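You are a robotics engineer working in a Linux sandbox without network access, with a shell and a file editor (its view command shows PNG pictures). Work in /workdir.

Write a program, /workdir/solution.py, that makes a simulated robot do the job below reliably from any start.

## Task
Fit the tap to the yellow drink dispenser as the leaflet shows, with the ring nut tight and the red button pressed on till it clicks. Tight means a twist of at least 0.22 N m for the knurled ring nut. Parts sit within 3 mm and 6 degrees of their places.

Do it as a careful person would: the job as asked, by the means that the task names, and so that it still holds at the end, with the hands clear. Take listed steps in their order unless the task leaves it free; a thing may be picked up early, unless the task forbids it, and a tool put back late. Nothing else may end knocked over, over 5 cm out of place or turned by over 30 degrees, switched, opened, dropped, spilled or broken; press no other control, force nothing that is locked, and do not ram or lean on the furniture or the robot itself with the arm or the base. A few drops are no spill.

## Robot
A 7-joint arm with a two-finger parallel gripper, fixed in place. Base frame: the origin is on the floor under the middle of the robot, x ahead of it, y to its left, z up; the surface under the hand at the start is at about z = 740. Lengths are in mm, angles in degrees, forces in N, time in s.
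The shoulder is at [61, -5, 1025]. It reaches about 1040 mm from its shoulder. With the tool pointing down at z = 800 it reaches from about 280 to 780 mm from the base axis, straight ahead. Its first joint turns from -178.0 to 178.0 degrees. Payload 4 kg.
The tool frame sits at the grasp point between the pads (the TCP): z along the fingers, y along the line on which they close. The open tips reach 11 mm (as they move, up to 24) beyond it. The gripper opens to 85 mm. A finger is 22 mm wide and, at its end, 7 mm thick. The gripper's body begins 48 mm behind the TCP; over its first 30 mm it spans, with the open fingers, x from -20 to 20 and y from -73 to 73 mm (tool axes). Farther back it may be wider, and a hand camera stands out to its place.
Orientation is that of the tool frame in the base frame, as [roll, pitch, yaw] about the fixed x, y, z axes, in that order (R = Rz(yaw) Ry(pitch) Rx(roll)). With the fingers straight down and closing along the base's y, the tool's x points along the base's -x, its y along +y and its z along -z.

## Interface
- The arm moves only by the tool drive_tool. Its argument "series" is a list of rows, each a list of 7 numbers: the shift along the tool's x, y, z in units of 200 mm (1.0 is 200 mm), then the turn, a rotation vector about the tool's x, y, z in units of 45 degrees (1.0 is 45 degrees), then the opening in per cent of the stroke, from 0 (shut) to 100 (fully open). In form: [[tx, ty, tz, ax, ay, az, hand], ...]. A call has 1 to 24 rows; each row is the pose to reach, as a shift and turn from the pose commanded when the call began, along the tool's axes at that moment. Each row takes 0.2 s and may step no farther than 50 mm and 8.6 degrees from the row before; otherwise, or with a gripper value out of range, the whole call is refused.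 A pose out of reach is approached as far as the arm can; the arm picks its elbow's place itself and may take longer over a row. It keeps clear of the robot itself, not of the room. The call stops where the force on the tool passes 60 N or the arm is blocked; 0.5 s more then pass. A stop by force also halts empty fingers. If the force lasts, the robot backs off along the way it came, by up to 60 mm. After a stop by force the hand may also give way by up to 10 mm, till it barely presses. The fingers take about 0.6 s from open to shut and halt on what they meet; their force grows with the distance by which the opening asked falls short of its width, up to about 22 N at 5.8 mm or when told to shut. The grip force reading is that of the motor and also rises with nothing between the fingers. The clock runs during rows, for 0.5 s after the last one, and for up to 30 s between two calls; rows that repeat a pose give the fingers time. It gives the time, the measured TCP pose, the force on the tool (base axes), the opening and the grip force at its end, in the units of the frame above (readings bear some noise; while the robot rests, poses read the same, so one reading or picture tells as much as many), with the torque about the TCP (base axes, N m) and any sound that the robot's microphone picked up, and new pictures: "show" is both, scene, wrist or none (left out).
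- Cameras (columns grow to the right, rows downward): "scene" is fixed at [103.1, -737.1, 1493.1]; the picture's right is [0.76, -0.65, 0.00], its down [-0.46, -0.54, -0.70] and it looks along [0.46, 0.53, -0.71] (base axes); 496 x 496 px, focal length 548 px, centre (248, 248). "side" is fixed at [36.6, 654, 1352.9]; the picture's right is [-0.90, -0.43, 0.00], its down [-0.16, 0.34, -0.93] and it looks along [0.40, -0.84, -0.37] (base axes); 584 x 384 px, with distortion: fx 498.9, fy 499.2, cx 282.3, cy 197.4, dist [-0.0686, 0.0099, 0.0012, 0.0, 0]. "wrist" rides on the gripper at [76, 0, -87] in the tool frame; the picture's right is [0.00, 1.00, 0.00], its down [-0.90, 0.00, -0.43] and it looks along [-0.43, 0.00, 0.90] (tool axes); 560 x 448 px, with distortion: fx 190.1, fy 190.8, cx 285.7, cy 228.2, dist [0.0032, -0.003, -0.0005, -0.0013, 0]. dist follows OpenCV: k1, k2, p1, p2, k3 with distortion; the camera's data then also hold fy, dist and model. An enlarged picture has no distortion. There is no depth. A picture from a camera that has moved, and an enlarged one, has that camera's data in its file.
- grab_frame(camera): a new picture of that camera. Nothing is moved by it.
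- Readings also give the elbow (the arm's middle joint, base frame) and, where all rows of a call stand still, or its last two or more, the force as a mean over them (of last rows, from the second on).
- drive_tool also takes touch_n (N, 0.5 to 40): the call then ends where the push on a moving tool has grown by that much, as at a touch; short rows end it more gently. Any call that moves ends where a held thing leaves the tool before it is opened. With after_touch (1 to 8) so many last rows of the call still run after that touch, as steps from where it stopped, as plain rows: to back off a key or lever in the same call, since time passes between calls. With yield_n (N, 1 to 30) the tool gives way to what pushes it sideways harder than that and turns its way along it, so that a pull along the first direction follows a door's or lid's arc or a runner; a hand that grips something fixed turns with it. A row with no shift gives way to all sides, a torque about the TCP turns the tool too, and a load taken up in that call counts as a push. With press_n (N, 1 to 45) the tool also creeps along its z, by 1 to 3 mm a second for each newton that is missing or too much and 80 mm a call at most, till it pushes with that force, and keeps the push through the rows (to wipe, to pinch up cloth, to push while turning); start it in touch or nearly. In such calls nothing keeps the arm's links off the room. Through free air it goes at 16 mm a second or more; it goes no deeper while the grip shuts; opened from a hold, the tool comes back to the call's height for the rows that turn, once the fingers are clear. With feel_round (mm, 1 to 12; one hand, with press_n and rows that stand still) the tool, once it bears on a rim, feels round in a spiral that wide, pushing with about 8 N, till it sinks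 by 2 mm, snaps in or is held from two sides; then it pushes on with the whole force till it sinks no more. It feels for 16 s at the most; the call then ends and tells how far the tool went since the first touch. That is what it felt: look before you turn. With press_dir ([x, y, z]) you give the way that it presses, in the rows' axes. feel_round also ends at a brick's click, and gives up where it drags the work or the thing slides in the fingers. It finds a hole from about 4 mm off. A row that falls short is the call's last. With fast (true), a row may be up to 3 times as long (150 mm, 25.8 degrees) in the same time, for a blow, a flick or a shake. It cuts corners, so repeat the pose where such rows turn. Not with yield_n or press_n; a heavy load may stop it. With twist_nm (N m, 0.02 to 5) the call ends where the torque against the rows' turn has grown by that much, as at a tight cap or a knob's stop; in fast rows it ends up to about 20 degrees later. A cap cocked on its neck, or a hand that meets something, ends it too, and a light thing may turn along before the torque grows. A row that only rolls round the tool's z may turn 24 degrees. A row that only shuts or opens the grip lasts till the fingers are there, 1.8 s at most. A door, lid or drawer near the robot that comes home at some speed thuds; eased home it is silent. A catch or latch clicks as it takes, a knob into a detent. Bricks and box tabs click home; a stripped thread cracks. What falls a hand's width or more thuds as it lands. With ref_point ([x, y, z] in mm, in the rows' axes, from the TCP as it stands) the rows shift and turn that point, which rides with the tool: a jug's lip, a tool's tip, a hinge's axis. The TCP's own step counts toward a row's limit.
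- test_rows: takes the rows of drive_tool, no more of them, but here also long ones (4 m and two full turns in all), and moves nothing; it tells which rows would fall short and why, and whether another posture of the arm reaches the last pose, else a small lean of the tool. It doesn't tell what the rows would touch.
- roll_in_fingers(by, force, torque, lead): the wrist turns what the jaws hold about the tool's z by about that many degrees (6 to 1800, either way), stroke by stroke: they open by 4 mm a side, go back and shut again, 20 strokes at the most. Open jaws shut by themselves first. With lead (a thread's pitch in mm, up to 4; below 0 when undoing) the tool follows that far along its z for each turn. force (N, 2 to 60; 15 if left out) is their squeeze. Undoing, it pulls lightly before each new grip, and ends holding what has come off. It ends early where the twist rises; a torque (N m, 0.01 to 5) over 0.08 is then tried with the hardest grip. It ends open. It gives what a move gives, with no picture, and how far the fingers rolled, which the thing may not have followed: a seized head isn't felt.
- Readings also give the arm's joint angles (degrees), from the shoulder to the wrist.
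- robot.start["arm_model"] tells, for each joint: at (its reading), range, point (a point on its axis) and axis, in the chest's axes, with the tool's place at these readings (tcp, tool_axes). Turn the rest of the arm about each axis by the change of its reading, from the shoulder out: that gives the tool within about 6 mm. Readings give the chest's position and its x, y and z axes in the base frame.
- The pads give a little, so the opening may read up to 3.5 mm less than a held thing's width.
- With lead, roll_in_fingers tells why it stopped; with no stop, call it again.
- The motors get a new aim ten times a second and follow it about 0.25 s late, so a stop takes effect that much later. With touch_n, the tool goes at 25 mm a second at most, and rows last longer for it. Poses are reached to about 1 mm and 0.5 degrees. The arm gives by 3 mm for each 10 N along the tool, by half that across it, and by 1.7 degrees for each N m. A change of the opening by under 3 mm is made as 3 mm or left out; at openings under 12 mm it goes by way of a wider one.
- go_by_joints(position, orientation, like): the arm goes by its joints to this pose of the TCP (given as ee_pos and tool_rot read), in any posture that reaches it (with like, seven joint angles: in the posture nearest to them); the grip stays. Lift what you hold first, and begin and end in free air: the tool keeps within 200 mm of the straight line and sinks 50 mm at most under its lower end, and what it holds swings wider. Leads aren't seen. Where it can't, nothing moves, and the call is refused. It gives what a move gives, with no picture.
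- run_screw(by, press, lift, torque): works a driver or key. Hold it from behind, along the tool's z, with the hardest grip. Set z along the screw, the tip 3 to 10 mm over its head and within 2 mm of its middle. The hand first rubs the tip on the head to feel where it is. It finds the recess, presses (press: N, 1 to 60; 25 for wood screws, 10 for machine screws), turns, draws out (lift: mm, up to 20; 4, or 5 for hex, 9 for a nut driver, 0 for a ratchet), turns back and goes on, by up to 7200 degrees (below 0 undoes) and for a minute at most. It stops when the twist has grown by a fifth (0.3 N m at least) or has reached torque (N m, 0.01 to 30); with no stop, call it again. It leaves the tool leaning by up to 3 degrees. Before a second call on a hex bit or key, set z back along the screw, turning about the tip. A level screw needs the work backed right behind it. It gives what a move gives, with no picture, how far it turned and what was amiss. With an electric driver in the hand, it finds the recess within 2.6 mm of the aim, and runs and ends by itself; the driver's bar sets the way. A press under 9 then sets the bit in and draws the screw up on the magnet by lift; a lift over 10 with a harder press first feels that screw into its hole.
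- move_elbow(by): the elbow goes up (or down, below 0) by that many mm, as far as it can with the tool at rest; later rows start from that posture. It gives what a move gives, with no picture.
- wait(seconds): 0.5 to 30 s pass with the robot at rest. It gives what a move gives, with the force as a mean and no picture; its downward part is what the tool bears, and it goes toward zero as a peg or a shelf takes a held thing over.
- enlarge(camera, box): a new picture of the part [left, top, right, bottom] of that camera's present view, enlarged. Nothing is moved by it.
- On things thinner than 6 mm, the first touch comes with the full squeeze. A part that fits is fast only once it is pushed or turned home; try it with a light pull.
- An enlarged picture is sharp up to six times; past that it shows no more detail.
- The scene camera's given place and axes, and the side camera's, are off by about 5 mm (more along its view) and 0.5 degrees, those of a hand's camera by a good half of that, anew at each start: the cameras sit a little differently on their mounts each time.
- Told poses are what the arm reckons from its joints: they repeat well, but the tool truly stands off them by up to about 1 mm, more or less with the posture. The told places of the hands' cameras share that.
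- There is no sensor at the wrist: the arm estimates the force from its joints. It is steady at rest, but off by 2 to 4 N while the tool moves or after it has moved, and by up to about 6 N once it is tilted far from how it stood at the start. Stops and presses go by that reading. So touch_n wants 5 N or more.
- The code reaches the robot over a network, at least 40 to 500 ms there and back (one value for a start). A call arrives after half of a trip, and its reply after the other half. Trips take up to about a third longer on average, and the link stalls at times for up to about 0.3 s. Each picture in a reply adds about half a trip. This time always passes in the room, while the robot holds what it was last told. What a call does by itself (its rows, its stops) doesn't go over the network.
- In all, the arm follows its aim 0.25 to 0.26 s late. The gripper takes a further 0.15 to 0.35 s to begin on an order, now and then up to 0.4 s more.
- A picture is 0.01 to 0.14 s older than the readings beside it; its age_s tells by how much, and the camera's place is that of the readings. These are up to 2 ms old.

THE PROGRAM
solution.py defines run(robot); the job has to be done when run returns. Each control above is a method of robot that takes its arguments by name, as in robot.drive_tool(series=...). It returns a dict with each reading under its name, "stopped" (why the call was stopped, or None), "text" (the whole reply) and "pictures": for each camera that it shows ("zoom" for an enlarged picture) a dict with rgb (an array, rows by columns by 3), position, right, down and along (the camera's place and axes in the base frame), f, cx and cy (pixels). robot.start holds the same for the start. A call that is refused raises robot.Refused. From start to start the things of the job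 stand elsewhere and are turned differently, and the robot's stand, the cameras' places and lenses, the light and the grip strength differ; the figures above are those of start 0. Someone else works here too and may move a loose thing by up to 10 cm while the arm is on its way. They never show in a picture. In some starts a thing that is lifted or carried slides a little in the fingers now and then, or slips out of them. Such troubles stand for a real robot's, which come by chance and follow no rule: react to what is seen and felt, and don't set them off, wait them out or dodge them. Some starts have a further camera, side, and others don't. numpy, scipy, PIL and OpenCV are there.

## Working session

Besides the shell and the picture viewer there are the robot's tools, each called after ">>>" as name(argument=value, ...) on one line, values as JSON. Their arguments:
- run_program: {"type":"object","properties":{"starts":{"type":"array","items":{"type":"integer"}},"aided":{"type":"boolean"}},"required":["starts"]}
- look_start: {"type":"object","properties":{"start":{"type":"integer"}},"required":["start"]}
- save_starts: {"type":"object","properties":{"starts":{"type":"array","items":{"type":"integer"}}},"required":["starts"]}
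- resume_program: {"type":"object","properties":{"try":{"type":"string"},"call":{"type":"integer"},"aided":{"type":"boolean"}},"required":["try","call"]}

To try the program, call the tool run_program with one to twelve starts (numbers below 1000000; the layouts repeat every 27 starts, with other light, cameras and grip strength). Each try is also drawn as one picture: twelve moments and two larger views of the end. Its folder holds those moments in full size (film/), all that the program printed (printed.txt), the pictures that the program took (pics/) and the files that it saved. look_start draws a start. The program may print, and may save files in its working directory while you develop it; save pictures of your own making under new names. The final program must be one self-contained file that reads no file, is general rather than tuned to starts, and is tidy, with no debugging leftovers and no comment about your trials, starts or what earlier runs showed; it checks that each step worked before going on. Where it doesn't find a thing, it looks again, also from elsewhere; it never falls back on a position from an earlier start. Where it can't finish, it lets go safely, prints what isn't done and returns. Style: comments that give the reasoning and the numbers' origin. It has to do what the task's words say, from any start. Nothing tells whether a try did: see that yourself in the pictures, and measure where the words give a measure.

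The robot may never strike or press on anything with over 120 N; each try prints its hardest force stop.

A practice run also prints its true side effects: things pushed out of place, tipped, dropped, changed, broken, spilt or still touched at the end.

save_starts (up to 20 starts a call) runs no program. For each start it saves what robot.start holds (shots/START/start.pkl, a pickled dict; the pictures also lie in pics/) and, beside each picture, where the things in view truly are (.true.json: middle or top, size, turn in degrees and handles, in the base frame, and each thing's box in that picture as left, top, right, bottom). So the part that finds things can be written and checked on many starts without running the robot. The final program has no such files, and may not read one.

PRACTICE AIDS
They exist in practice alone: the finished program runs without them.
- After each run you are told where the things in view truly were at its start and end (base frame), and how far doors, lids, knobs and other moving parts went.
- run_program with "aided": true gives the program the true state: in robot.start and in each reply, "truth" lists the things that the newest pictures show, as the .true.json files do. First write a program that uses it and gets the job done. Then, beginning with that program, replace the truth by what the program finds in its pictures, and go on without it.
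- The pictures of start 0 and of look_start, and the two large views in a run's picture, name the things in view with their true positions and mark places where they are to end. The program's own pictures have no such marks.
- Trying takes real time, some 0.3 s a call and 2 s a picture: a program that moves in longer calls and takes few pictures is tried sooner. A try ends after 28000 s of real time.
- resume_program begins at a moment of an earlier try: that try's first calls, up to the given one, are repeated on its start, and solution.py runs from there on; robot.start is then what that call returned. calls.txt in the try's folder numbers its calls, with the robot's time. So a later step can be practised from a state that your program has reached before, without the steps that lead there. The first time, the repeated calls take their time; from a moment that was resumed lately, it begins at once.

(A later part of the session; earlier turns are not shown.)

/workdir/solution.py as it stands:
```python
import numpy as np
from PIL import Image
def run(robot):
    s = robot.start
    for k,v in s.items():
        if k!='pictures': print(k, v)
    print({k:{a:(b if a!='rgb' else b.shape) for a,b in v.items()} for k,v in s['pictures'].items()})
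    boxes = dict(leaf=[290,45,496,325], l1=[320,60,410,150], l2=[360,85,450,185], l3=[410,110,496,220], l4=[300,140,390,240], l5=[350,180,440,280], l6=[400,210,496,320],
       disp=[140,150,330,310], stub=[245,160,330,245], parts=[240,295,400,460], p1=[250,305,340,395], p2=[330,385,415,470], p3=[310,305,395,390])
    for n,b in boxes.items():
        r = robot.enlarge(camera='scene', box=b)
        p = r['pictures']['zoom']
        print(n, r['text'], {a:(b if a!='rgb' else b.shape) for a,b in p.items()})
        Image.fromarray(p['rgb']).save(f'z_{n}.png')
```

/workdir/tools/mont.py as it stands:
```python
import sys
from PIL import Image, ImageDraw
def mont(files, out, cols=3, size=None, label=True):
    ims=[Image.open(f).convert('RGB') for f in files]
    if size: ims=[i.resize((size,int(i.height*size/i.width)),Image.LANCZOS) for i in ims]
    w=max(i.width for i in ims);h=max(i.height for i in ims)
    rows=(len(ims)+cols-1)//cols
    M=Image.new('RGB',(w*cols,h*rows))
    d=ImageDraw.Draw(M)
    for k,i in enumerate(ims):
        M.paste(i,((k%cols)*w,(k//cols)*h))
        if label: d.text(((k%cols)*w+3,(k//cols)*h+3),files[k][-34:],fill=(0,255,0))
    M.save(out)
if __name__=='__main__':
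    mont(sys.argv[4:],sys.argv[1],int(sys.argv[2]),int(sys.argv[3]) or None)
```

View /tmp/a.png

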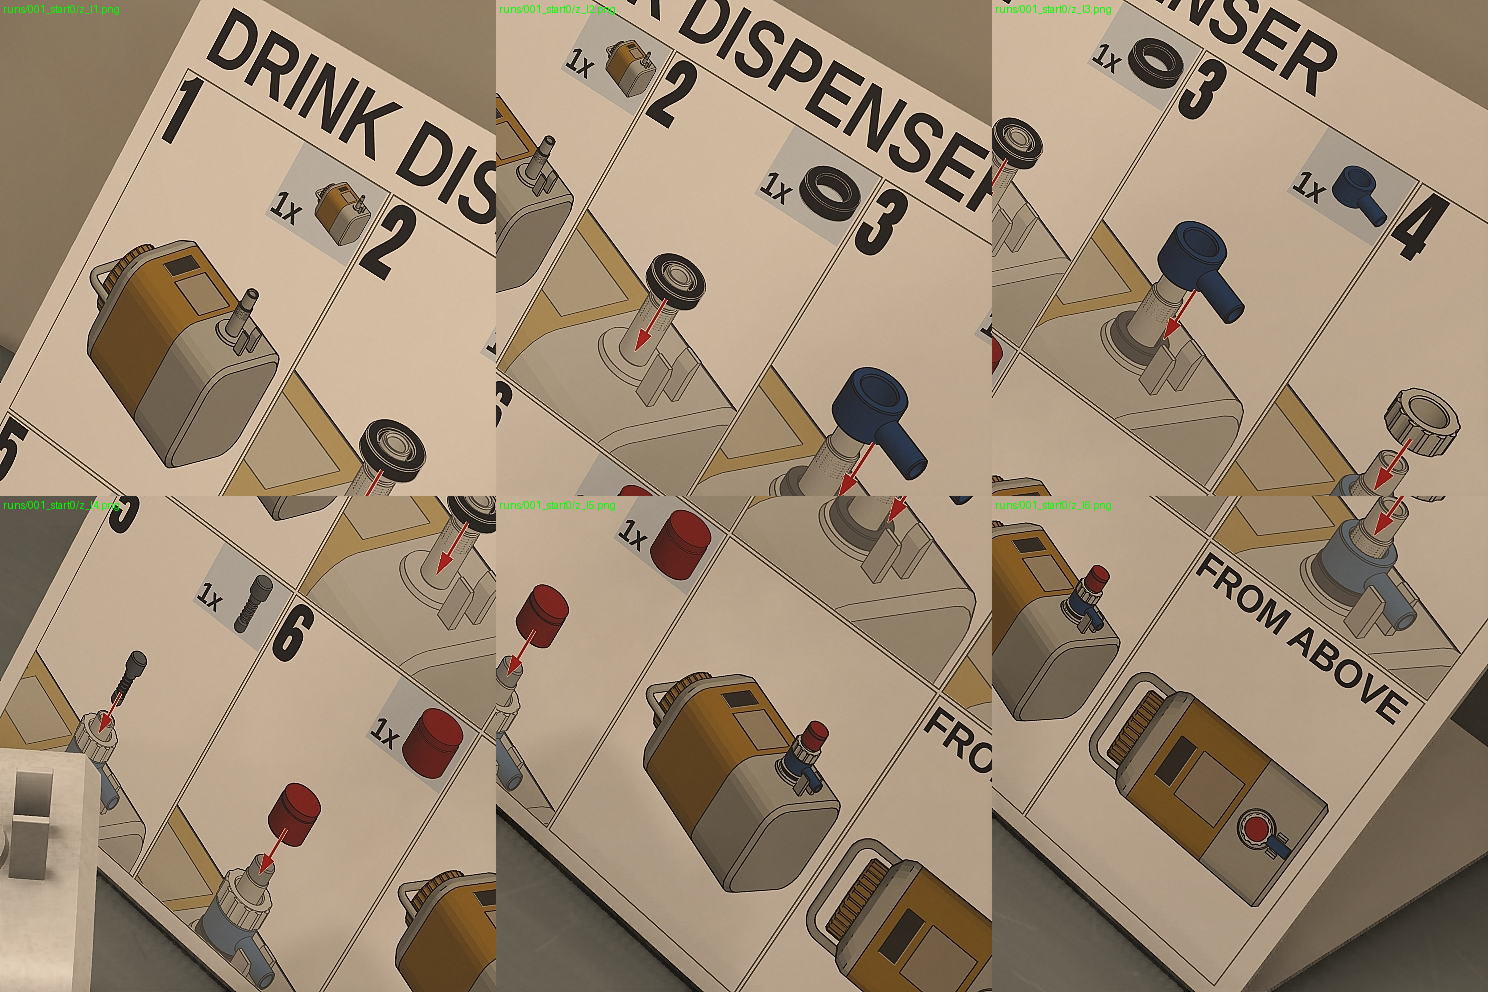

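View /tmp/b.png

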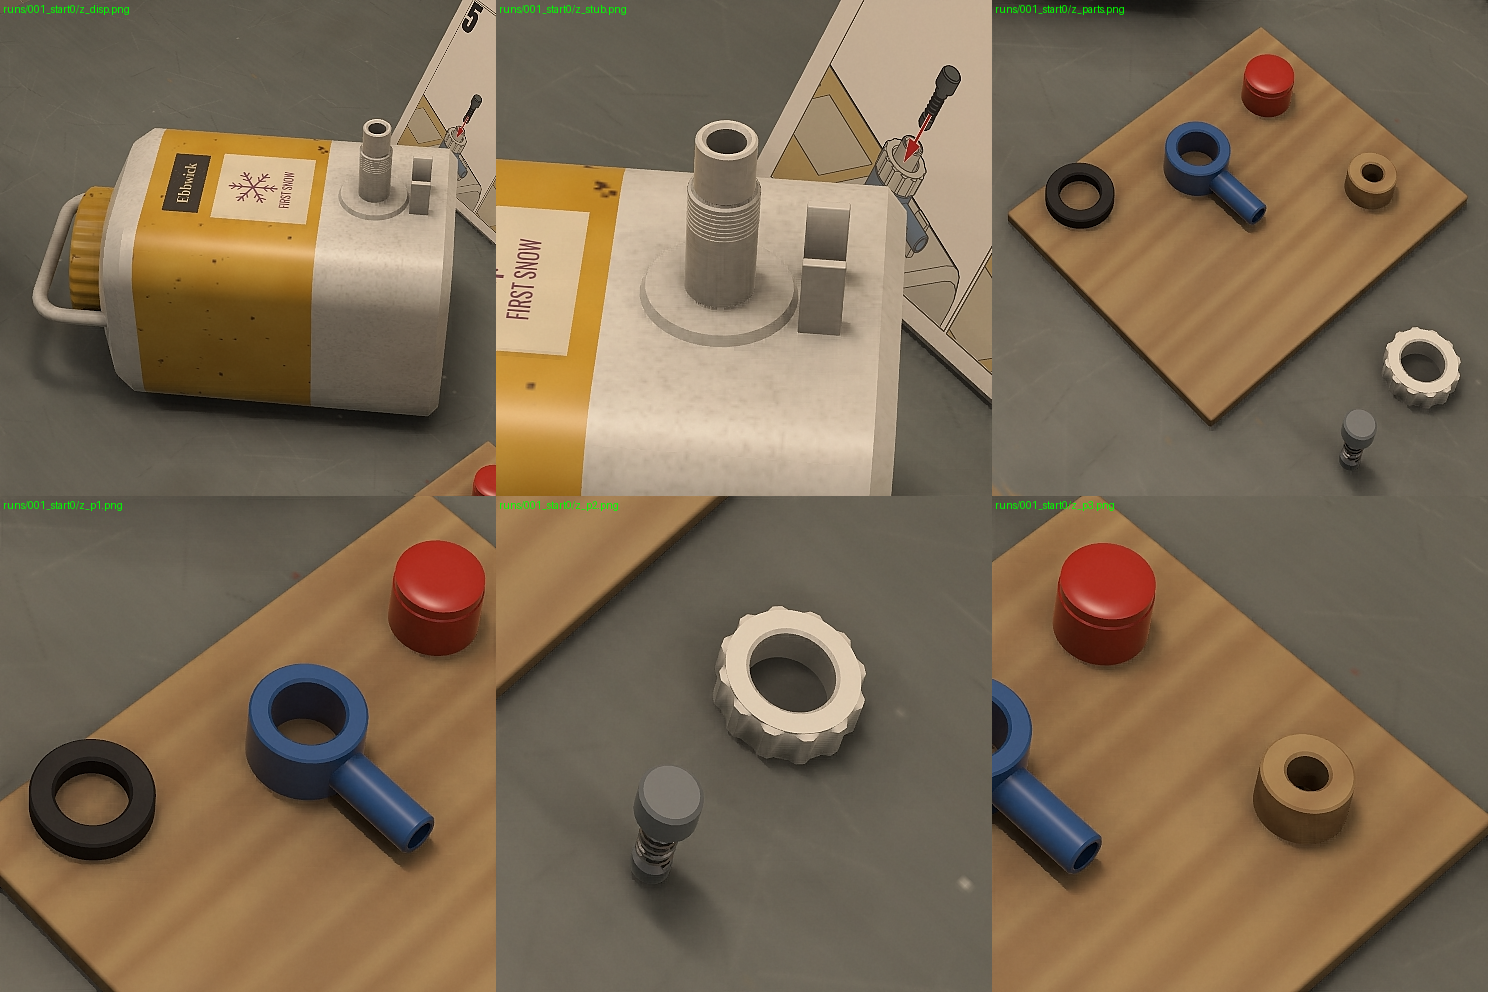

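View /tmp/c.png

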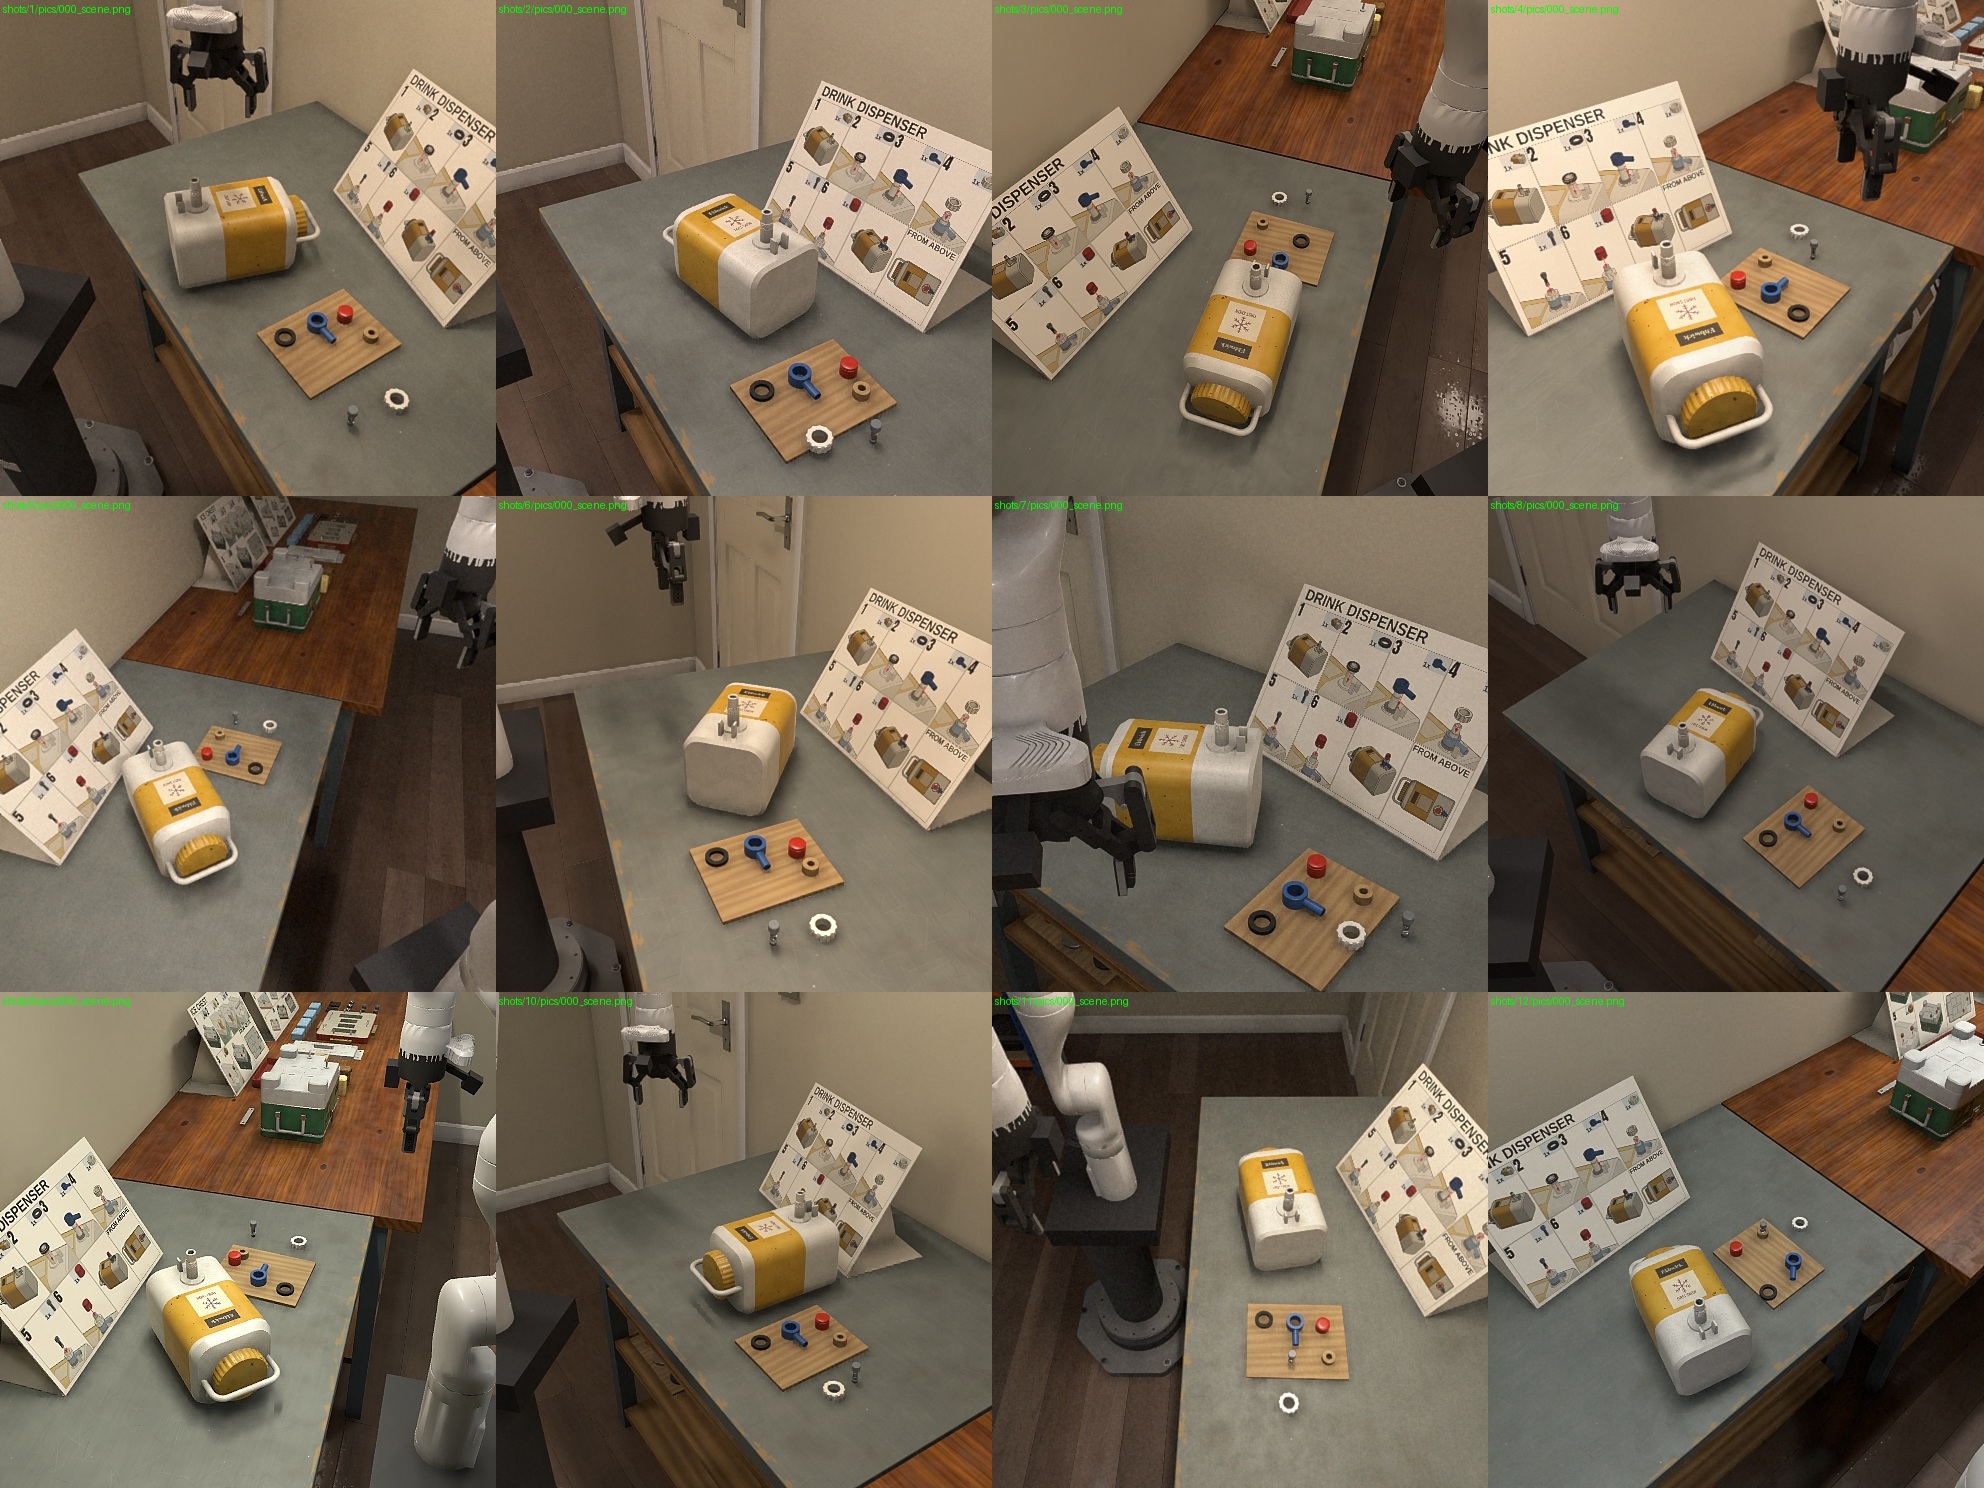

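```bash
cd /workdir; python3 - <<'EOF'
import pickle,json,glob,numpy as np
for i in range(14):
    s=pickle.load(open(f'shots/{i}/start.pkl','rb'))
    print(i,s['ee_pos'],s['tool_rot'],s['joint angles'],s['chest position'])
    for k,p in s['pictures'].items():
        print('   ',k,p['position'],p['rgb'].shape,p['f'],p['cx'],p['cy'],p.get('dist'),p.get('model'))
    th={}
    for f in glob.glob(f'shots/{i}/pics/*.true.json'):
        for t in json.load(open(f))['things']: th[t['name']]=t
    print('    ',' | '.join(f"{n.split()[-1]} {t['centre']} {t['yaw']} {t['tilt']}" for n,t in sorted(th.items())))
EOF
python3 tools/mont.py /tmp/c.png 4 480 shots/{1,2,3,4,5,6,7,8,9,10,11,12}/pics/000_wrist.png
```

```text
0 [452.7, -78.4, 1131.8] [179.9, 0.0, -179.9] [15.3, 12.6, 35.4, 78.3, -7.3, 91.4, -160.6] [0.0, -0.0, 1024.8]
    scene [ 103.1 -737.1 1493.1] (496, 496, 3) 547.9 248.0 248.0 None None
    wrist [ 375.8  -78.2 1218.8] (448, 560, 3) 190.1 285.7 228.2 [ 0.0032 -0.003  -0.0005 -0.0013  0.    ] radial
    side [  36.6  654.  1352.9] (384, 584, 3) 498.9 282.3 197.4 [-0.0686  0.0099  0.0012  0.      0.    ] radial
     dispenser [531.0, -186.0, 840.0] -47.0 0 | nut [496.0, -561.0, 747.0] 153.0 0 | button [555.0, -402.0, 759.0] -90.0 0 | seal [434.0, -384.0, 752.0] 113.0 0 | spout [493.0, -424.0, 758.0] -90.0 0 | stem [438.0, -569.0, 760.0] -109.0 0
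1 [269.0, -373.4, 1069.7] [-179.9, 0.0, 179.9] [-60.6, 16.1, 0.4, 83.0, -0.1, 80.8, -119.0] [-0.1, 0.0, 1025.0]
    scene [-459.5 -612.3 1468.9] (496, 496, 3) 540.9 248.0 248.0 None None
    wrist [ 192.7 -372.5 1156.7] (448, 560, 3) 190.1 285.7 228.2 [ 0.0032 -0.003  -0.0005 -0.0013  0.    ] radial
    side [ 436.5  201.8 1258.8] (384, 584, 3) 498.9 282.3 197.4 [-0.0686  0.0099  0.0012  0.      0.    ] radial
     dispenser [287.0, -403.0, 840.0] 119.0 0 | nut [26.0, -706.0, 747.0] -168.0 0 | button [167.0, -611.0, 759.0] 141.0 0 | board [119.0, -591.0, 752.0] -133.0 0 | seal [100.0, -521.0, 752.0] -133.0 0 | spout [129.0, -578.0, 758.0] -133.0 0 | stem [-25.0, -644.0, 760.0] -115.0 0
2 [103.7, -361.7, 1146.7] [-180.0, 0.0, 180.0] [-82.8, 6.8, 0.5, 80.7, -0.1, 92.5, -96.6] [-0.0, 0.0, 1024.9]
    scene [ 103.2 -899.2 1431. ] (496, 496, 3) 613.4 248.0 248.0 None None
    wrist [  27.8 -361.8 1233.8] (448, 560, 3) 190.1 285.7 228.2 [ 0.0032 -0.003  -0.0005 -0.0013  0.    ] radial
    side [ -274.5 -1658.4  1350.3] (384, 584, 3) 498.9 282.3 197.4 [-0.0686  0.0099  0.0012  0.      0.    ] radial
     dispenser [521.0, -163.0, 840.0] -80.0 0 | nut [453.0, -513.0, 755.0] 93.0 0 | button [564.0, -435.0, 759.0] 8.0 0 | seal [433.0, -402.0, 752.0] -90.0 0 | spout [493.0, -424.0, 758.0] -90.0 0 | stem [520.0, -545.0, 760.0] -39.0 0
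3 [104.1, -361.5, 1082.6] [-180.0, 0.0, 180.0] [-82.9, 7.3, 0.4, 91.9, -0.1, 80.8, -96.7] [-0.1, 0.0, 1024.7]
    scene [ 512.9  -41.5 1581. ] (496, 496, 3) 506.1 248.0 248.0 None None
    wrist [  28.1 -360.9 1169.6] (448, 560, 3) 190.1 285.7 228.2 [ 0.0032 -0.003  -0.0005 -0.0013  0.    ] radial
    side [-570.4 -538.6 1125.3] (384, 584, 3) 470.1 282.3 197.4 [-0.0686  0.0099  0.0012  0.      0.    ] radial
     dispenser [345.0, -409.0, 840.0] -133.0 0 | nut [87.0, -752.0, 747.0] 36.0 0 | button [214.0, -641.0, 759.0] -135.0 0 | board [145.0, -626.0, 752.0] -135.0 0 | seal [105.0, -617.0, 752.0] -132.0 0 | spout [184.0, -576.0, 758.0] 38.0 0 | stem [31.0, -719.0, 760.0] 68.0 0
4 [111.1, -446.4, 1056.4] [-179.9, 0.1, -179.9] [-83.7, 19.4, 0.0, 80.9, -0.1, 79.7, -96.2] [0.1, -0.0, 1024.7]
    scene [ 345.6  135.6 1386.7] (496, 496, 3) 584.5 248.0 248.0 None None
    wrist [  35.  -446.9 1143.6] (448, 560, 3) 190.1 285.7 228.2 [ 0.0032 -0.003  -0.0005 -0.0013  0.    ] radial
    side [-539.8 -769.9 1075. ] (384, 584, 3) 464.9 282.3 197.4 [-0.0686  0.0099  0.0012  0.      0.    ] radial
     dispenser [319.0, -415.0, 840.0] -76.0 0 | nut [82.0, -767.0, 747.0] -33.0 0 | button [224.0, -626.0, 759.0] -136.0 0 | board [155.0, -609.0, 752.0] -136.0 0 | seal [140.0, -538.0, 752.0] -136.0 0 | spout [165.0, -597.0, 758.0] -136.0 0 | stem [76.0, -689.0, 760.0] 27.0 0
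5 [-98.0, -363.3, 1141.7] [180.0, 0.0, 180.0] [-97.9, 11.2, 20.4, 76.8, -3.9, 92.6, -62.3] [-0.0, -0.1, 1024.8]
    scene [ 449.9   49.6 1505.3] (496, 496, 3) 450.8 248.0 248.0 None None
    wrist [-174.2 -363.6 1228.6] (448, 560, 3) 190.1 285.7 228.2 [ 0.0032 -0.003  -0.0005 -0.0013  0.    ] radial
    side [-896.1 -962.2 1240.8] (384, 584, 3) 498.9 282.3 197.4 [-0.0686  0.0099  0.0012  0.      0.    ] radial
     dispenser [322.0, -486.0, 840.0] -89.0 0 | nut [3.0, -709.0, 747.0] -90.0 0 | button [192.0, -678.0, 759.0] -136.0 0 | seal [107.0, -590.0, 752.0] -136.0 0 | spout [133.0, -648.0, 758.0] -136.0 0 | stem [74.0, -766.0, 760.0] 31.0 0
6 [429.7, -36.8, 1054.4] [-179.9, 0.1, -179.9] [-131.2, -34.8, -84.7, 93.5, -34.6, 90.0, -132.3] [-0.1, 0.0, 1024.9]
    scene [ 225.7 -960.7 1354.9] (496, 496, 3) 546.9 248.0 248.0 None None
    wrist [ 352.9  -37.2 1141.3] (448, 560, 3) 190.1 285.7 228.2 [ 0.0032 -0.003  -0.0005 -0.0013  0.    ] radial
    side [ -203.4 -1669.2  1278.9] (384, 584, 3) 498.9 282.3 197.4 [-0.0686  0.0099  0.0012  0.      0.    ] radial
     dispenser [526.0, -170.0, 840.0] -128.0 0 | nut [489.0, -552.0, 747.0] 100.0 0 | button [514.0, -414.0, 759.0] 77.0 0 | seal [394.0, -383.0, 752.0] -88.0 0 | spout [455.0, -403.0, 758.0] -88.0 0 | stem [419.0, -547.0, 760.0] -129.0 0
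7 [-180.2, -330.7, 1051.8] [180.0, 0.0, -180.0] [-125.6, 14.0, 0.8, 89.1, -0.2, 76.8, -53.6] [0.0, -0.1, 1024.9]
    scene [-544.2 -431.2 1412.1] (496, 496, 3) 654.9 248.0 248.0 None None
    wrist [-256.1 -329.9 1138.9] (448, 560, 3) 190.1 285.7 228.2 [ 0.0032 -0.003  -0.0005 -0.0013  0.    ] radial
    side [ 265.4  292.6 1247.3] (384, 584, 3) 498.9 282.3 197.4 [-0.0686  0.0099  0.0012  0.      0.    ] radial
     dispenser [258.0, -404.0, 840.0] -105.0 0 | nut [-14.0, -623.0, 755.0] 144.0 0 | button [105.0, -605.0, 759.0] -136.0 0 | seal [21.0, -516.0, 752.0] -136.0 0 | spout [47.0, -575.0, 758.0] -136.0 0 | stem [-11.0, -695.0, 760.0] 13.0 0
8 [409.2, -334.1, 1099.9] [180.0, 0.1, 179.9] [-30.8, 24.0, 22.0, 67.2, -8.8, 90.3, -129.1] [-0.0, 0.0, 1025.0]
    scene [-597.8 -448.4 1850.2] (496, 496, 3) 681.4 248.0 248.0 None None
    wrist [ 333.1 -334.4 1186.7] (448, 560, 3) 190.1 285.7 228.2 [ 0.0032 -0.003  -0.0005 -0.0013  0.    ] radial
    side [-946.  -712.2 1225.7] (384, 584, 3) 498.9 282.3 197.4 [-0.0686  0.0099  0.0012  0.      0.    ] radial
     dispenser [334.0, -447.0, 840.0] 146.0 0 | nut [44.0, -724.0, 747.0] 147.0 0 | button [214.0, -647.0, 759.0] -139.0 0 | seal [134.0, -555.0, 752.0] -139.0 0 | spout [157.0, -615.0, 758.0] -139.0 0 | stem [5.0, -676.0, 760.0] -32.0 0
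9 [186.5, -326.8, 1110.9] [-180.0, 0.0, -180.0] [-67.5, 5.0, 1.7, 89.3, -0.2, 85.7, -110.7] [-0.0, 0.1, 1024.8]
    scene [ 174.8  734.7 1628.5] (496, 496, 3) 681.4 248.0 248.0 None None
    wrist [ 110.6 -326.6 1198. ] (448, 560, 3) 190.1 285.7 228.2 [ 0.0032 -0.003  -0.0005 -0.0013  0.    ] radial
    side [  -1.6 -892.4 1158.8] (384, 584, 3) 442.5 282.3 197.4 [-0.0686  0.0099  0.0012  0.      0.    ] radial
     dispenser [458.0, -67.0, 840.0] -47.0 0 | nut [393.0, -464.0, 747.0] 60.0 0 | button [509.0, -357.0, 759.0] 126.0 0 | board [443.0, -339.0, 752.0] -95.0 0 | seal [385.0, -296.0, 752.0] -95.0 0 | spout [443.0, -323.0, 758.0] -95.0 0 | stem [499.0, -471.0, 760.0] -106.0 0
10 [444.7, -240.6, 1057.7] [180.0, 0.0, -179.9] [-12.7, 21.0, 28.9, 80.4, -10.1, 81.2, -138.3] [0.1, -0.0, 1024.7]
    scene [-828.2 -693.1 1557.1] (496, 496, 3) 681.4 248.0 248.0 None None
    wrist [ 368.9 -240.4 1144.7] (448, 560, 3) 190.1 285.7 228.2 [ 0.0032 -0.003  -0.0005 -0.0013  0.    ] radial
    side [-1745.5  -366.6  1770.6] (384, 584, 3) 498.9 282.3 197.4 [-0.0686  0.0099  0.0012  0.      0.    ] radial
     leaflet [563.0, -605.0, 873.0] -144.0 0 | dispenser [265.0, -489.0, 840.0] -48.0 0 | nut [3.0, -659.0, 747.0] -46.0 0 | button [165.0, -622.0, 759.0] 172.0 0 | seal [93.0, -520.0, 752.0] -135.0 0 | spout [120.0, -578.0, 758.0] -135.0 0 | stem [38.0, -692.0, 760.0] -136.0 0
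11 [102.3, -362.0, 1144.3] [-180.0, 0.0, 180.0] [-83.1, 6.9, 0.6, 81.0, -0.1, 92.1, -96.4] [0.0, 0.1, 1024.7]
    scene [ 360.5 -747.9 1625.9] (496, 496, 3) 476.0 248.0 248.0 None None
    wrist [  26.5 -361.9 1231.4] (448, 560, 3) 190.1 285.7 228.2 [ 0.0032 -0.003  -0.0005 -0.0013  0.    ] radial
    side [  237.7 -1398.6  1236.4] (384, 584, 3) 498.9 282.3 197.4 [-0.0686  0.0099  0.0012  0.      0.    ] radial
     dispenser [432.0, -95.0, 840.0] -80.0 0 | nut [440.0, -512.0, 747.0] -114.0 0 | button [513.0, -368.0, 759.0] -139.0 0 | seal [400.0, -352.0, 752.0] -92.0 0 | spout [460.0, -376.0, 758.0] -92.0 0 | stem [448.0, -434.0, 768.0] 157.0 0
12 [-103.5, -361.8, 1127.7] [180.0, 0.0, -180.0] [-95.8, 11.4, 24.1, 79.4, -4.7, 90.2, -60.5] [0.0, -0.1, 1024.9]
    scene [ 242.8   59.2 1639.4] (496, 496, 3) 526.6 248.0 248.0 None None
    wrist [-180.1 -361.4 1214.8] (448, 560, 3) 190.1 285.7 228.2 [ 0.0032 -0.003  -0.0005 -0.0013  0.    ] radial
    side [-491.1 -882.3 1260.6] (384, 584, 3) 473.7 282.3 197.4 [-0.0686  0.0099  0.0012  0.      0.    ] radial
     dispenser [372.0, -460.0, 840.0] 122.0 0 | nut [148.0, -732.0, 747.0] 174.0 0 | button [285.0, -641.0, 759.0] -135.0 0 | seal [214.0, -540.0, 752.0] 106.0 0 | spout [164.0, -603.0, 758.0] 88.0 0 | stem [230.0, -694.0, 768.0] -135.0 0
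13 [431.7, -330.1, 1055.4] [-179.9, 0.0, 180.0] [-28.1, 26.6, 22.9, 71.5, -10.0, 83.8, -130.1] [0.2, 0.0, 1024.9]
    scene [-756.2 -723.  1598.7] (496, 496, 3) 681.4 248.0 248.0 None None
    wrist [ 354.8 -330.  1142.3] (448, 560, 3) 190.1 285.7 228.2 [ 0.0032 -0.003  -0.0005 -0.0013  0.    ] radial
    side [ -381.8 -1028.2  1075.6] (384, 584, 3) 452.7 282.3 197.4 [-0.0686  0.0099  0.0012  0.      0.    ] radial
     leaflet [471.0, -653.0, 873.0] -126.0 0 | dispenser [328.0, -333.0, 840.0] -156.0 0 | nut [18.0, -625.0, 747.0] 124.0 0 | button [180.0, -532.0, 759.0] -136.0 0 | seal [95.0, -444.0, 752.0] -136.0 0 | spout [121.0, -502.0, 758.0] -136.0 0 | stem [62.0, -665.0, 760.0] -135.0 0
```

View /tmp/c.png

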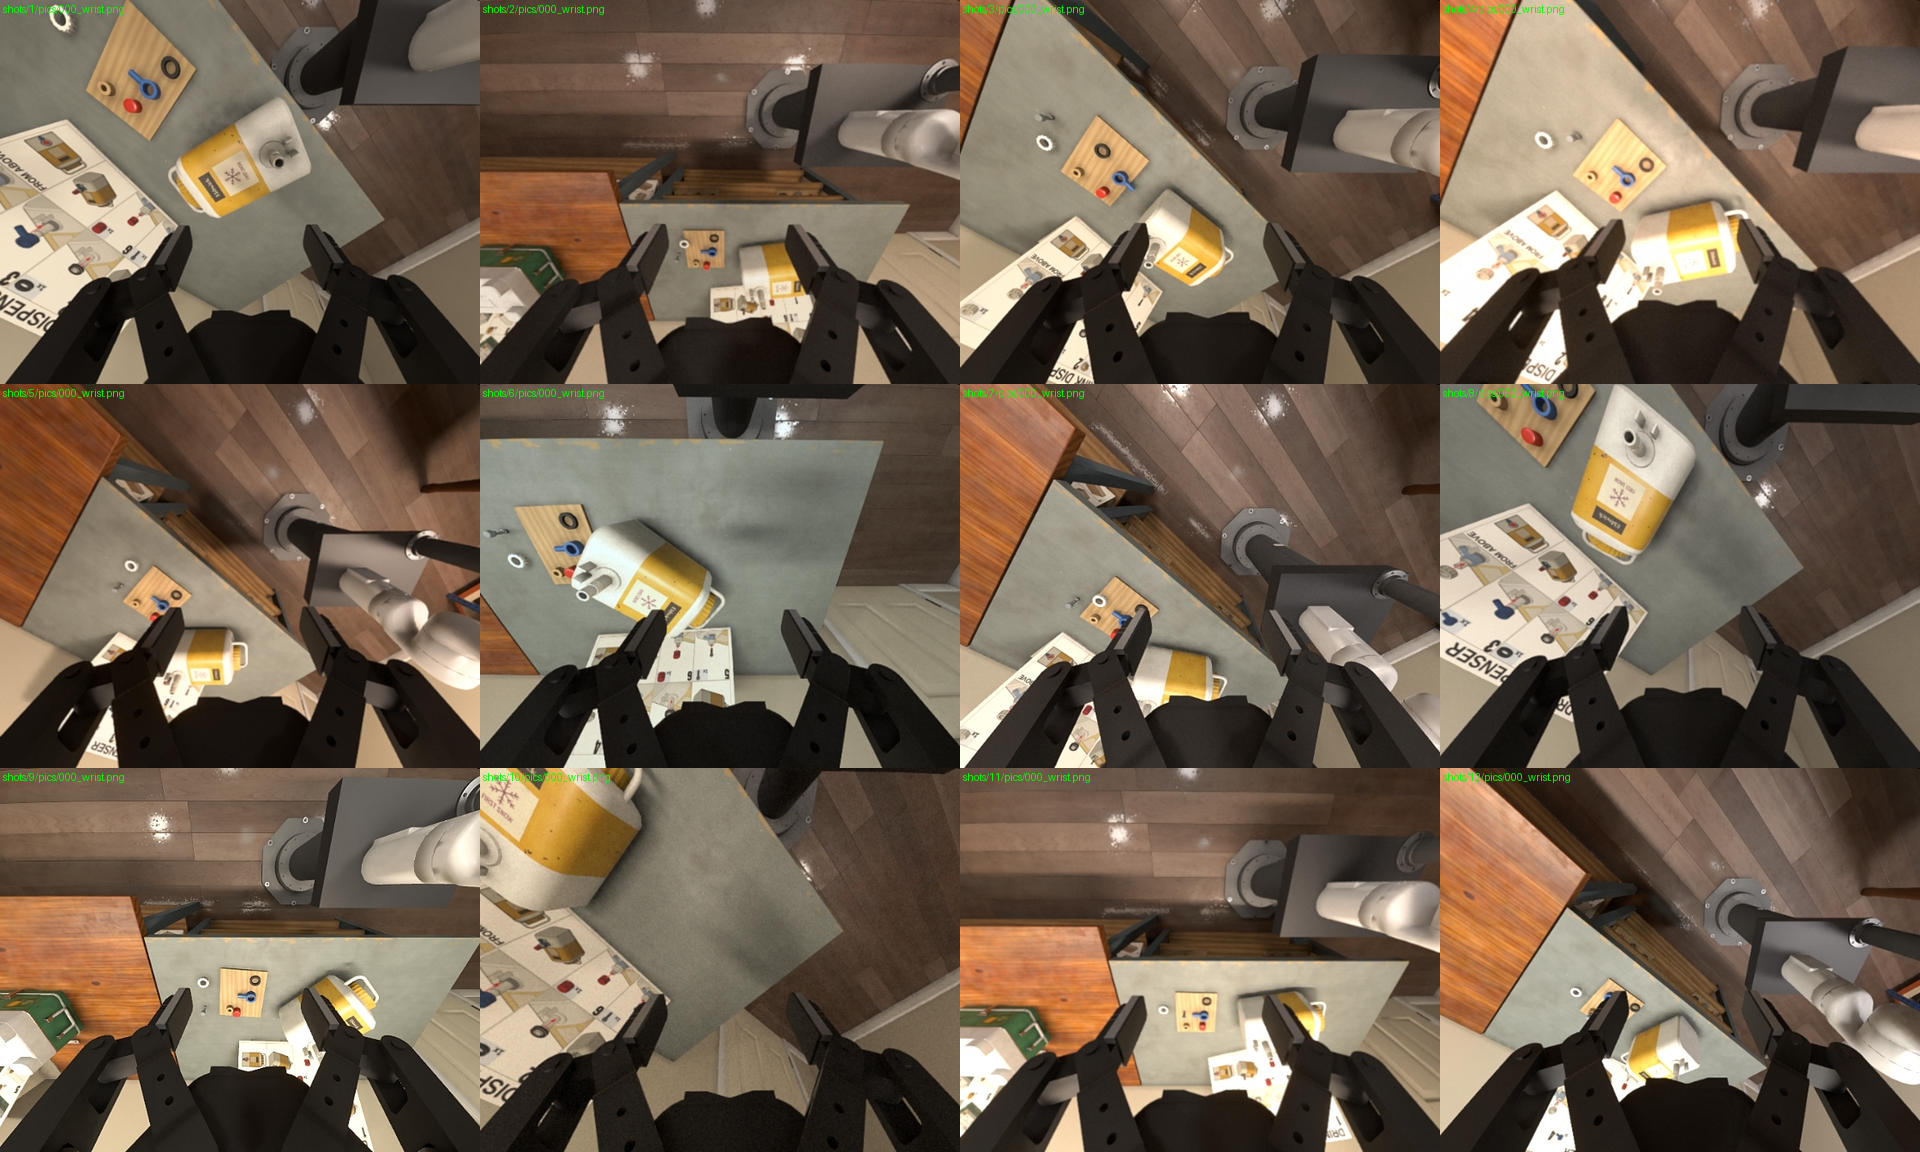

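```bash
cd /workdir; mkdir -p dev; cat > dev/base0.py <<'EOF'
import numpy as np, pickle
from PIL import Image
from scipy.spatial.transform import Rotation as Rot

def down(yaw):
    c,s=np.cos(np.radians(yaw)),np.sin(np.radians(yaw))
    return np.array([[c,s,0],[s,-c,0],[0,0,-1.]])
class Arm:
    def __init__(s,robot):
        s.r=robot; s.take(robot.start); s.hand=100*s.w/85.2 if s.w>84 else 0; s.hand=min(100,s.hand); s.log=[]
    def take(s,r):
        s.last=r
        s.p=np.array(r['ee_pos'],float); s.R=Rot.from_euler('xyz',r['tool_rot'],degrees=True).as_matrix()
        s.w=r['gripper_width']; s.q=r['joint angles']; s.F=np.array(r['wrist_force'])
        return r
    def show(s,tag=''):
        r=s.last
        print(tag,'|',r['t'],r['ee_pos'],r['tool_rot'],'F',r['wrist_force'],'T',r['ft_torque'],'w',r['gripper_width'],r['grasp_force'],'q',r['joint angles'],'stop',r['stopped'], '|', [l for l in r['text'].split('\n') if not l.split(':')[0] in ('t','ee_pos','tool_rot','wrist_force','ft_torque','gripper_width','grasp_force','joint angles','elbow','chest position','chest axes')])
    def move(s,p=None,R=None,hand=None,step=45,hold=1,**kw):
        p=s.p if p is None else np.array(p,float); R=s.R if R is None else R
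        if hand is not None: s.hand=hand
        d=s.R.T@(p-s.p); a=Rot.from_matrix(s.R.T@R).as_rotvec(degrees=True)
        n=int(max(1,np.ceil(np.linalg.norm(d)/step),np.ceil(np.linalg.norm(a)/8.3)))
        rows=[list(d*k/n/200)+list(a*k/n/45)+[s.hand] for k in range(1,n+1)]
        rows=(rows+[rows[-1]]*hold)[:24]
        return s.take(s.r.drive_tool(series=[[float(v) for v in r] for r in rows],**kw))
    def grip(s,hand):
        s.hand=hand
        return s.take(s.r.drive_tool(series=[[0,0,0,0,0,0,hand]]*2))
    def zoom(s,P,name,half=47):
        pic=s.r.grab_frame(camera='wrist')['pictures']['wrist']
        v=np.array(P)-pic['position']; z=v@pic['along']
        u=pic['cx']+pic['f']*(v@pic['right'])/z; w=pic['cy']+pic['f']*(v@pic['down'])/z
        box=[int(u-half),int(w-half*.8),int(u+half),int(w+half*.8)]
        r=s.r.enlarge(camera='wrist',box=box); zp=r['pictures']['zoom']
        Image.fromarray(zp['rgb']).save(f'z_{name}.png')
        s.log.append(dict(name=name,pic=pic,zoom=zp,p=s.p,R=s.R,box=box,q=s.q))
        pickle.dump(s.log,open('log.pkl','wb'))
        return zp
def truth(r):
    return {t['name'].split()[-1]:t for t in r.get('truth',[])}
EOF
cat > dev/e1.py <<'EOF'
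def run(robot):
    a=Arm(robot); T=truth(robot.start)
    d=T['dispenser']; y=np.radians(d['yaw'])
    S=np.array(d['centre'])+[100*np.cos(y),100*np.sin(y),100]
    az=np.degrees(np.arctan2(S[1],S[0]-60))
    a.move([S[0],S[1],1040],down(az-150)); a.show('over')
    a.zoom(S-[0,0,25],'stub_hi')
    for k,rel in enumerate([-150,-90,-30,30,90,150]):
        a.move([S[0],S[1],985],down(az+rel)); a.show('over %d'%rel)
        a.zoom(S-[0,0,25],'stub_%d'%k,55)
    a.move([S[0],S[1],1040],down(az+60))
    a.move([S[0],S[1],1040],down(az-90))
    for n in ['seal','spout','button','nut','stem']:
        P=np.array(T[n]['centre']); az=np.degrees(np.arctan2(P[1],P[0]-60))
        a.move([P[0],P[1],a.p[2]],down(az-90))
        for k,rel in enumerate([-90,0]):
            a.move([P[0],P[1],a.p[2]],down(az+rel))
            a.move([P[0],P[1],815],down(az+rel)); a.show(n)
            a.zoom(P,'%s_%d'%(n,k))
            a.move([P[0],P[1],900])
EOF
cat dev/base0.py dev/e1.py > solution.py
python3 - <<'EOF'
import json,glob
S={}
for f in glob.glob('/workdir/shots/*/pics/*.true.json'):
    for t in json.load(open(f))['things']: S.setdefault(t['name'],set()).add((tuple(t['size']),tuple(t['foot_top_z'])))
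for k,v in S.items(): print(k,v)
EOF
```

```text
drink dispenser {((274.0, 144.0, 200.0), (740.0, 940.0))}
tap seal {((36.0, 36.0, 8.0), (748.0, 756.0))}
tap spout {((62.0, 34.0, 20.0), (748.0, 768.0))}
valve stem {((15.0, 15.0, 40.0), (740.0, 780.0)), ((15.0, 15.0, 40.0), (748.0, 788.0))}
knurled ring nut {((36.0, 36.0, 14.0), (740.0, 754.0)), ((36.0, 36.0, 14.0), (748.0, 762.0))}
tap button {((27.0, 27.0, 23.0), (748.0, 771.0))}
tap parts board {((150.0, 190.0, 24.0), (740.0, 764.0))}
dispenser leaflet {((420.0, 193.0, 265.0), (740.0, 1005.0))}
```

>>> run_program(starts=[0], aided=true)

```text
start 0: the program ran to its end; ended at 113 s after 78 calls; force stops 0; side effects: none; picture: runs/003_start0/film.png
truly, at the start (base frame, mm): drink dispenser middle [531.0, -186.0, 840.0], turned -47.0 degrees; tap seal middle [434.0, -384.0, 752.0], turned 113.0 degrees; tap spout middle [493.0, -424.0, 758.0], turned -90.0 degrees; valve stem middle [438.0, -569.0, 760.0], turned -109.0 degrees; knurled ring nut middle [496.0, -561.0, 747.0], turned 153.0 degrees; tap button middle [555.0, -402.0, 759.0], turned -90.0 degrees
truly, at the end (base frame, mm): drink dispenser middle [531.0, -186.0, 840.0], turned -47.0 degrees; tap seal middle [434.0, -384.0, 752.0], turned 113.0 degrees; tap spout middle [493.0, -424.0, 758.0], turned -90.0 degrees; valve stem middle [438.0, -569.0, 760.0], turned -109.0 degrees; knurled ring nut middle [496.0, -561.0, 747.0], turned 153.0 degrees; tap button middle [555.0, -402.0, 759.0], turned -90.0 degrees; tap parts board middle [495.0, -440.0, 752.0], turned -90.0 degrees
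0.1, 124.5] F [-0.1, 1.8, -1.3] T [-0.27, -0.1, 0.04] w 85.2 0.0 q [-37.8, 46.1, -29.9, 53.3, 21.0, 85.1, 138.6] stop None | ["joints allow a turn about the tool's z of: [340.0, -40.0]"]
seal | 38.2 [433.2, -384.0, 814.6] [179.7, 0.0, -136.0] F [-0.7, 1.8, -0.6] T [-0.31, -0.16, 0.02] w 85.2 0.1 q [-35.0, 45.3, 19.0, 85.7, -17.0, 52.2, -76.8] stop None | ["joints allow a turn about the tool's z of: [130.0, -310.0]"]
seal | 45.2 [434.6, -383.3, 814.1] [-179.8, -0.1, -45.7] F [0.2, 1.3, -1.2] T [-0.13, -0.13, 0.01] w 85.2 0.1 q [-46.9, 44.5, -1.8, 85.5, 1.4, 50.0, -1.0] stop None | ["joints allow a turn about the tool's z of: [220.0, -220.0]"]
spout | 53.7 [491.8, -424.8, 814.7] [179.8, 0.1, -134.3] F [-1.0, 2.3, -1.1] T [-0.26, -0.31, 0.06] w 85.2 0.0 q [-35.8, 53.2, 18.8, 67.7, -17.0, 61.9, -78.8] stop None | ["joints allow a turn about the tool's z of: [110.0, -300.0]"]
spout | 61.1 [492.6, -423.0, 814.5] [-180.0, 0.3, -44.2] F [1.1, 2.0, -0.5] T [-0.25, 0.03, 0.01] w 85.2 0.0 q [-45.1, 52.6, -1.4, 67.3, 1.3, 60.5, -0.6] stop None | ["joints allow a turn about the tool's z of: [200.0, -200.0]"]
button | 69.6 [554.3, -402.4, 814.5] [-179.9, -0.1, -129.0] F [-0.4, 1.4, -2.0] T [-0.24, -0.32, -0.02] w 85.2 0.1 q [-31.8, 57.1, 17.8, 58.7, -16.1, 66.3, -80.8] stop None | ["joints allow a turn about the tool's z of: [110.0, -290.0]"]
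button | 76.7 [555.4, -402.0, 814.7] [-179.9, 0.1, -39.2] F [0.7, 2.9, -1.5] T [-0.3, -0.1, 0.17] w 85.2 0.0 q [-39.7, 56.9, -1.2, 57.6, 1.0, 65.5, -0.5] stop None | ["joints allow a turn about the tool's z of: [200.0, -200.0]"]
nut | 85.6 [496.4, -560.0, 814.3] [-180.0, -0.1, -142.0] F [1.0, 1.7, -1.5] T [-0.23, -0.04, 0.08] w 85.2 0.0 q [-49.0, 70.9, 15.9, 26.5, -15.0, 83.5, -86.0] stop None | ["joints allow a turn about the tool's z of: [90.0, -270.0]"]
nut | 94.0 [496.8, -562.0, 813.8] [-179.9, 0.0, -52.3] F [-1.1, 3.4, -2.0] T [-0.57, -0.29, 0.07] w 85.2 0.1 q [-49.7, 71.4, 13.8, 25.3, -13.2, 84.0, 3.3] stop None | ["joints allow a turn about the tool's z of: [180.0, -180.0]"]
stem | 103.3 [438.2, -569.0, 814.8] [179.8, 0.3, -146.3] F [0.1, 1.8, 0.0] T [-0.21, -0.16, 0.0] w 85.2 0.1 q [-50.0, 65.3, 22.5, 40.7, -21.1, 77.0, -81.5] stop None | ["joints allow a turn about the tool's z of: [100.0, -280.0]"]
stem | 110.6 [437.9, -568.7, 815.1] [179.8, 0.0, -56.6] F [0.5, 1.6, -1.4] T [-0.32, -0.18, 0.0] w 85.2 0.1 q [-53.6, 64.4, 9.5, 40.8, -8.6, 75.3, 3.3] stop None | ["joints allow a turn about the tool's z of: [190.0, -190.0]"]
```

```bash
cd /workdir; R=runs/003_start0; head -8 $R/printed.txt; python3 tools/mont.py /tmp/a.png 3 0 $R/z_stub_[0-5].png; python3 tools/mont.py /tmp/b.png 3 0 $R/z_{seal_0,spout_0,spout_1,button_0,nut_0,stem_0}.png; ls $R/pics | head -20
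```

```text
over | 2.2 [598.8, -259.4, 1040.3] [180.0, 0.1, -175.6] F [-1.4, 1.8, -0.2] T [-0.29, -0.37, 0.06] w 85.2 0.1 q [-13.6, 43.9, 33.6, 46.1, -22.7, 94.8, -138.5] stop None | ["joints allow a turn about the tool's z of: [40.0, -340.0]"]
over -150 | 4.8 [599.3, -259.0, 984.6] [180.0, 0.1, -175.5] F [0.7, 1.6, -0.2] T [-0.35, -0.02, 0.06] w 85.2 0.2 q [-11.9, 44.7, 33.3, 55.3, -22.8, 85.4, -136.7] stop None | ["joints allow a turn about the tool's z of: [40.0, -340.0]"]
over -90 | 8.4 [599.5, -259.4, 985.1] [-180.0, -0.2, -115.9] F [0.9, 2.8, -0.7] T [-0.44, -0.13, 0.01] w 85.2 0.0 q [-16.9, 43.4, 20.7, 54.7, -14.0, 84.0, -82.1] stop None | ["joints allow a turn about the tool's z of: [100.0, -280.0]"]
over -30 | 12.2 [599.4, -259.0, 985.7] [-179.8, 0.0, -55.9] F [-1.2, 2.6, -1.9] T [-0.31, -0.28, 0.17] w 85.2 0.0 q [-22.5, 42.7, 7.9, 54.5, -5.5, 83.0, -26.9] stop None | ["joints allow a turn about the tool's z of: [160.0, -220.0]"]
over 30 | 15.9 [599.2, -259.1, 984.4] [179.9, 0.1, 4.5] F [-0.2, 2.4, -0.7] T [-0.48, -0.12, 0.0] w 85.2 0.1 q [-27.8, 43.1, -4.8, 54.0, 3.5, 83.0, 28.3] stop None | ["joints allow a turn about the tool's z of: [230.0, -160.0]"]
over 90 | 19.6 [598.7, -259.2, 985.4] [180.0, -0.1, 64.2] F [0.4, 2.4, -1.0] T [-0.29, -0.17, 0.02] w 85.2 0.0 q [-33.1, 44.1, -17.5, 53.7, 12.1, 83.7, 83.2] stop None | ["joints allow a turn about the tool's z of: [280.0, -100.0]"]
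over 150 | 23.4 [599.1, -259.3, 985.0] [-180.0, -0.1, 124.5] F [-0.1, 1.8, -1.3] T [-0.27, -0.1, 0.04] w 85.2 0.0 q [-37.8, 46.1, -29.9, 53.3, 21.0, 85.1, 138.6] stop None | ["joints allow a turn about the tool's z of: [340.0, -40.0]"]
seal | 38.2 [433.2, -384.0, 814.6] [179.7, 0.0, -136.0] F [-0.7, 1.8, -0.6] T [-0.31, -0.16, 0.02] w 85.2 0.1 q [-35.0, 45.3, 19.0, 85.7, -17.0, 52.2, -76.8] stop None | ["joints allow a turn about the tool's z of: [130.0, -310.0]"]
000_scene.json
000_scene.png
000_side.json
000_side.png
000_wrist.json
000_wrist.png
002_wrist.json
002_wrist.png
003_zoom.json
003_zoom.png
005_wrist.json
005_wrist.png
007_zoom.json
007_zoom.png
009_wrist.json
009_wrist.png
010_zoom.json
010_zoom.png
013_wrist.json
013_wrist.png
```

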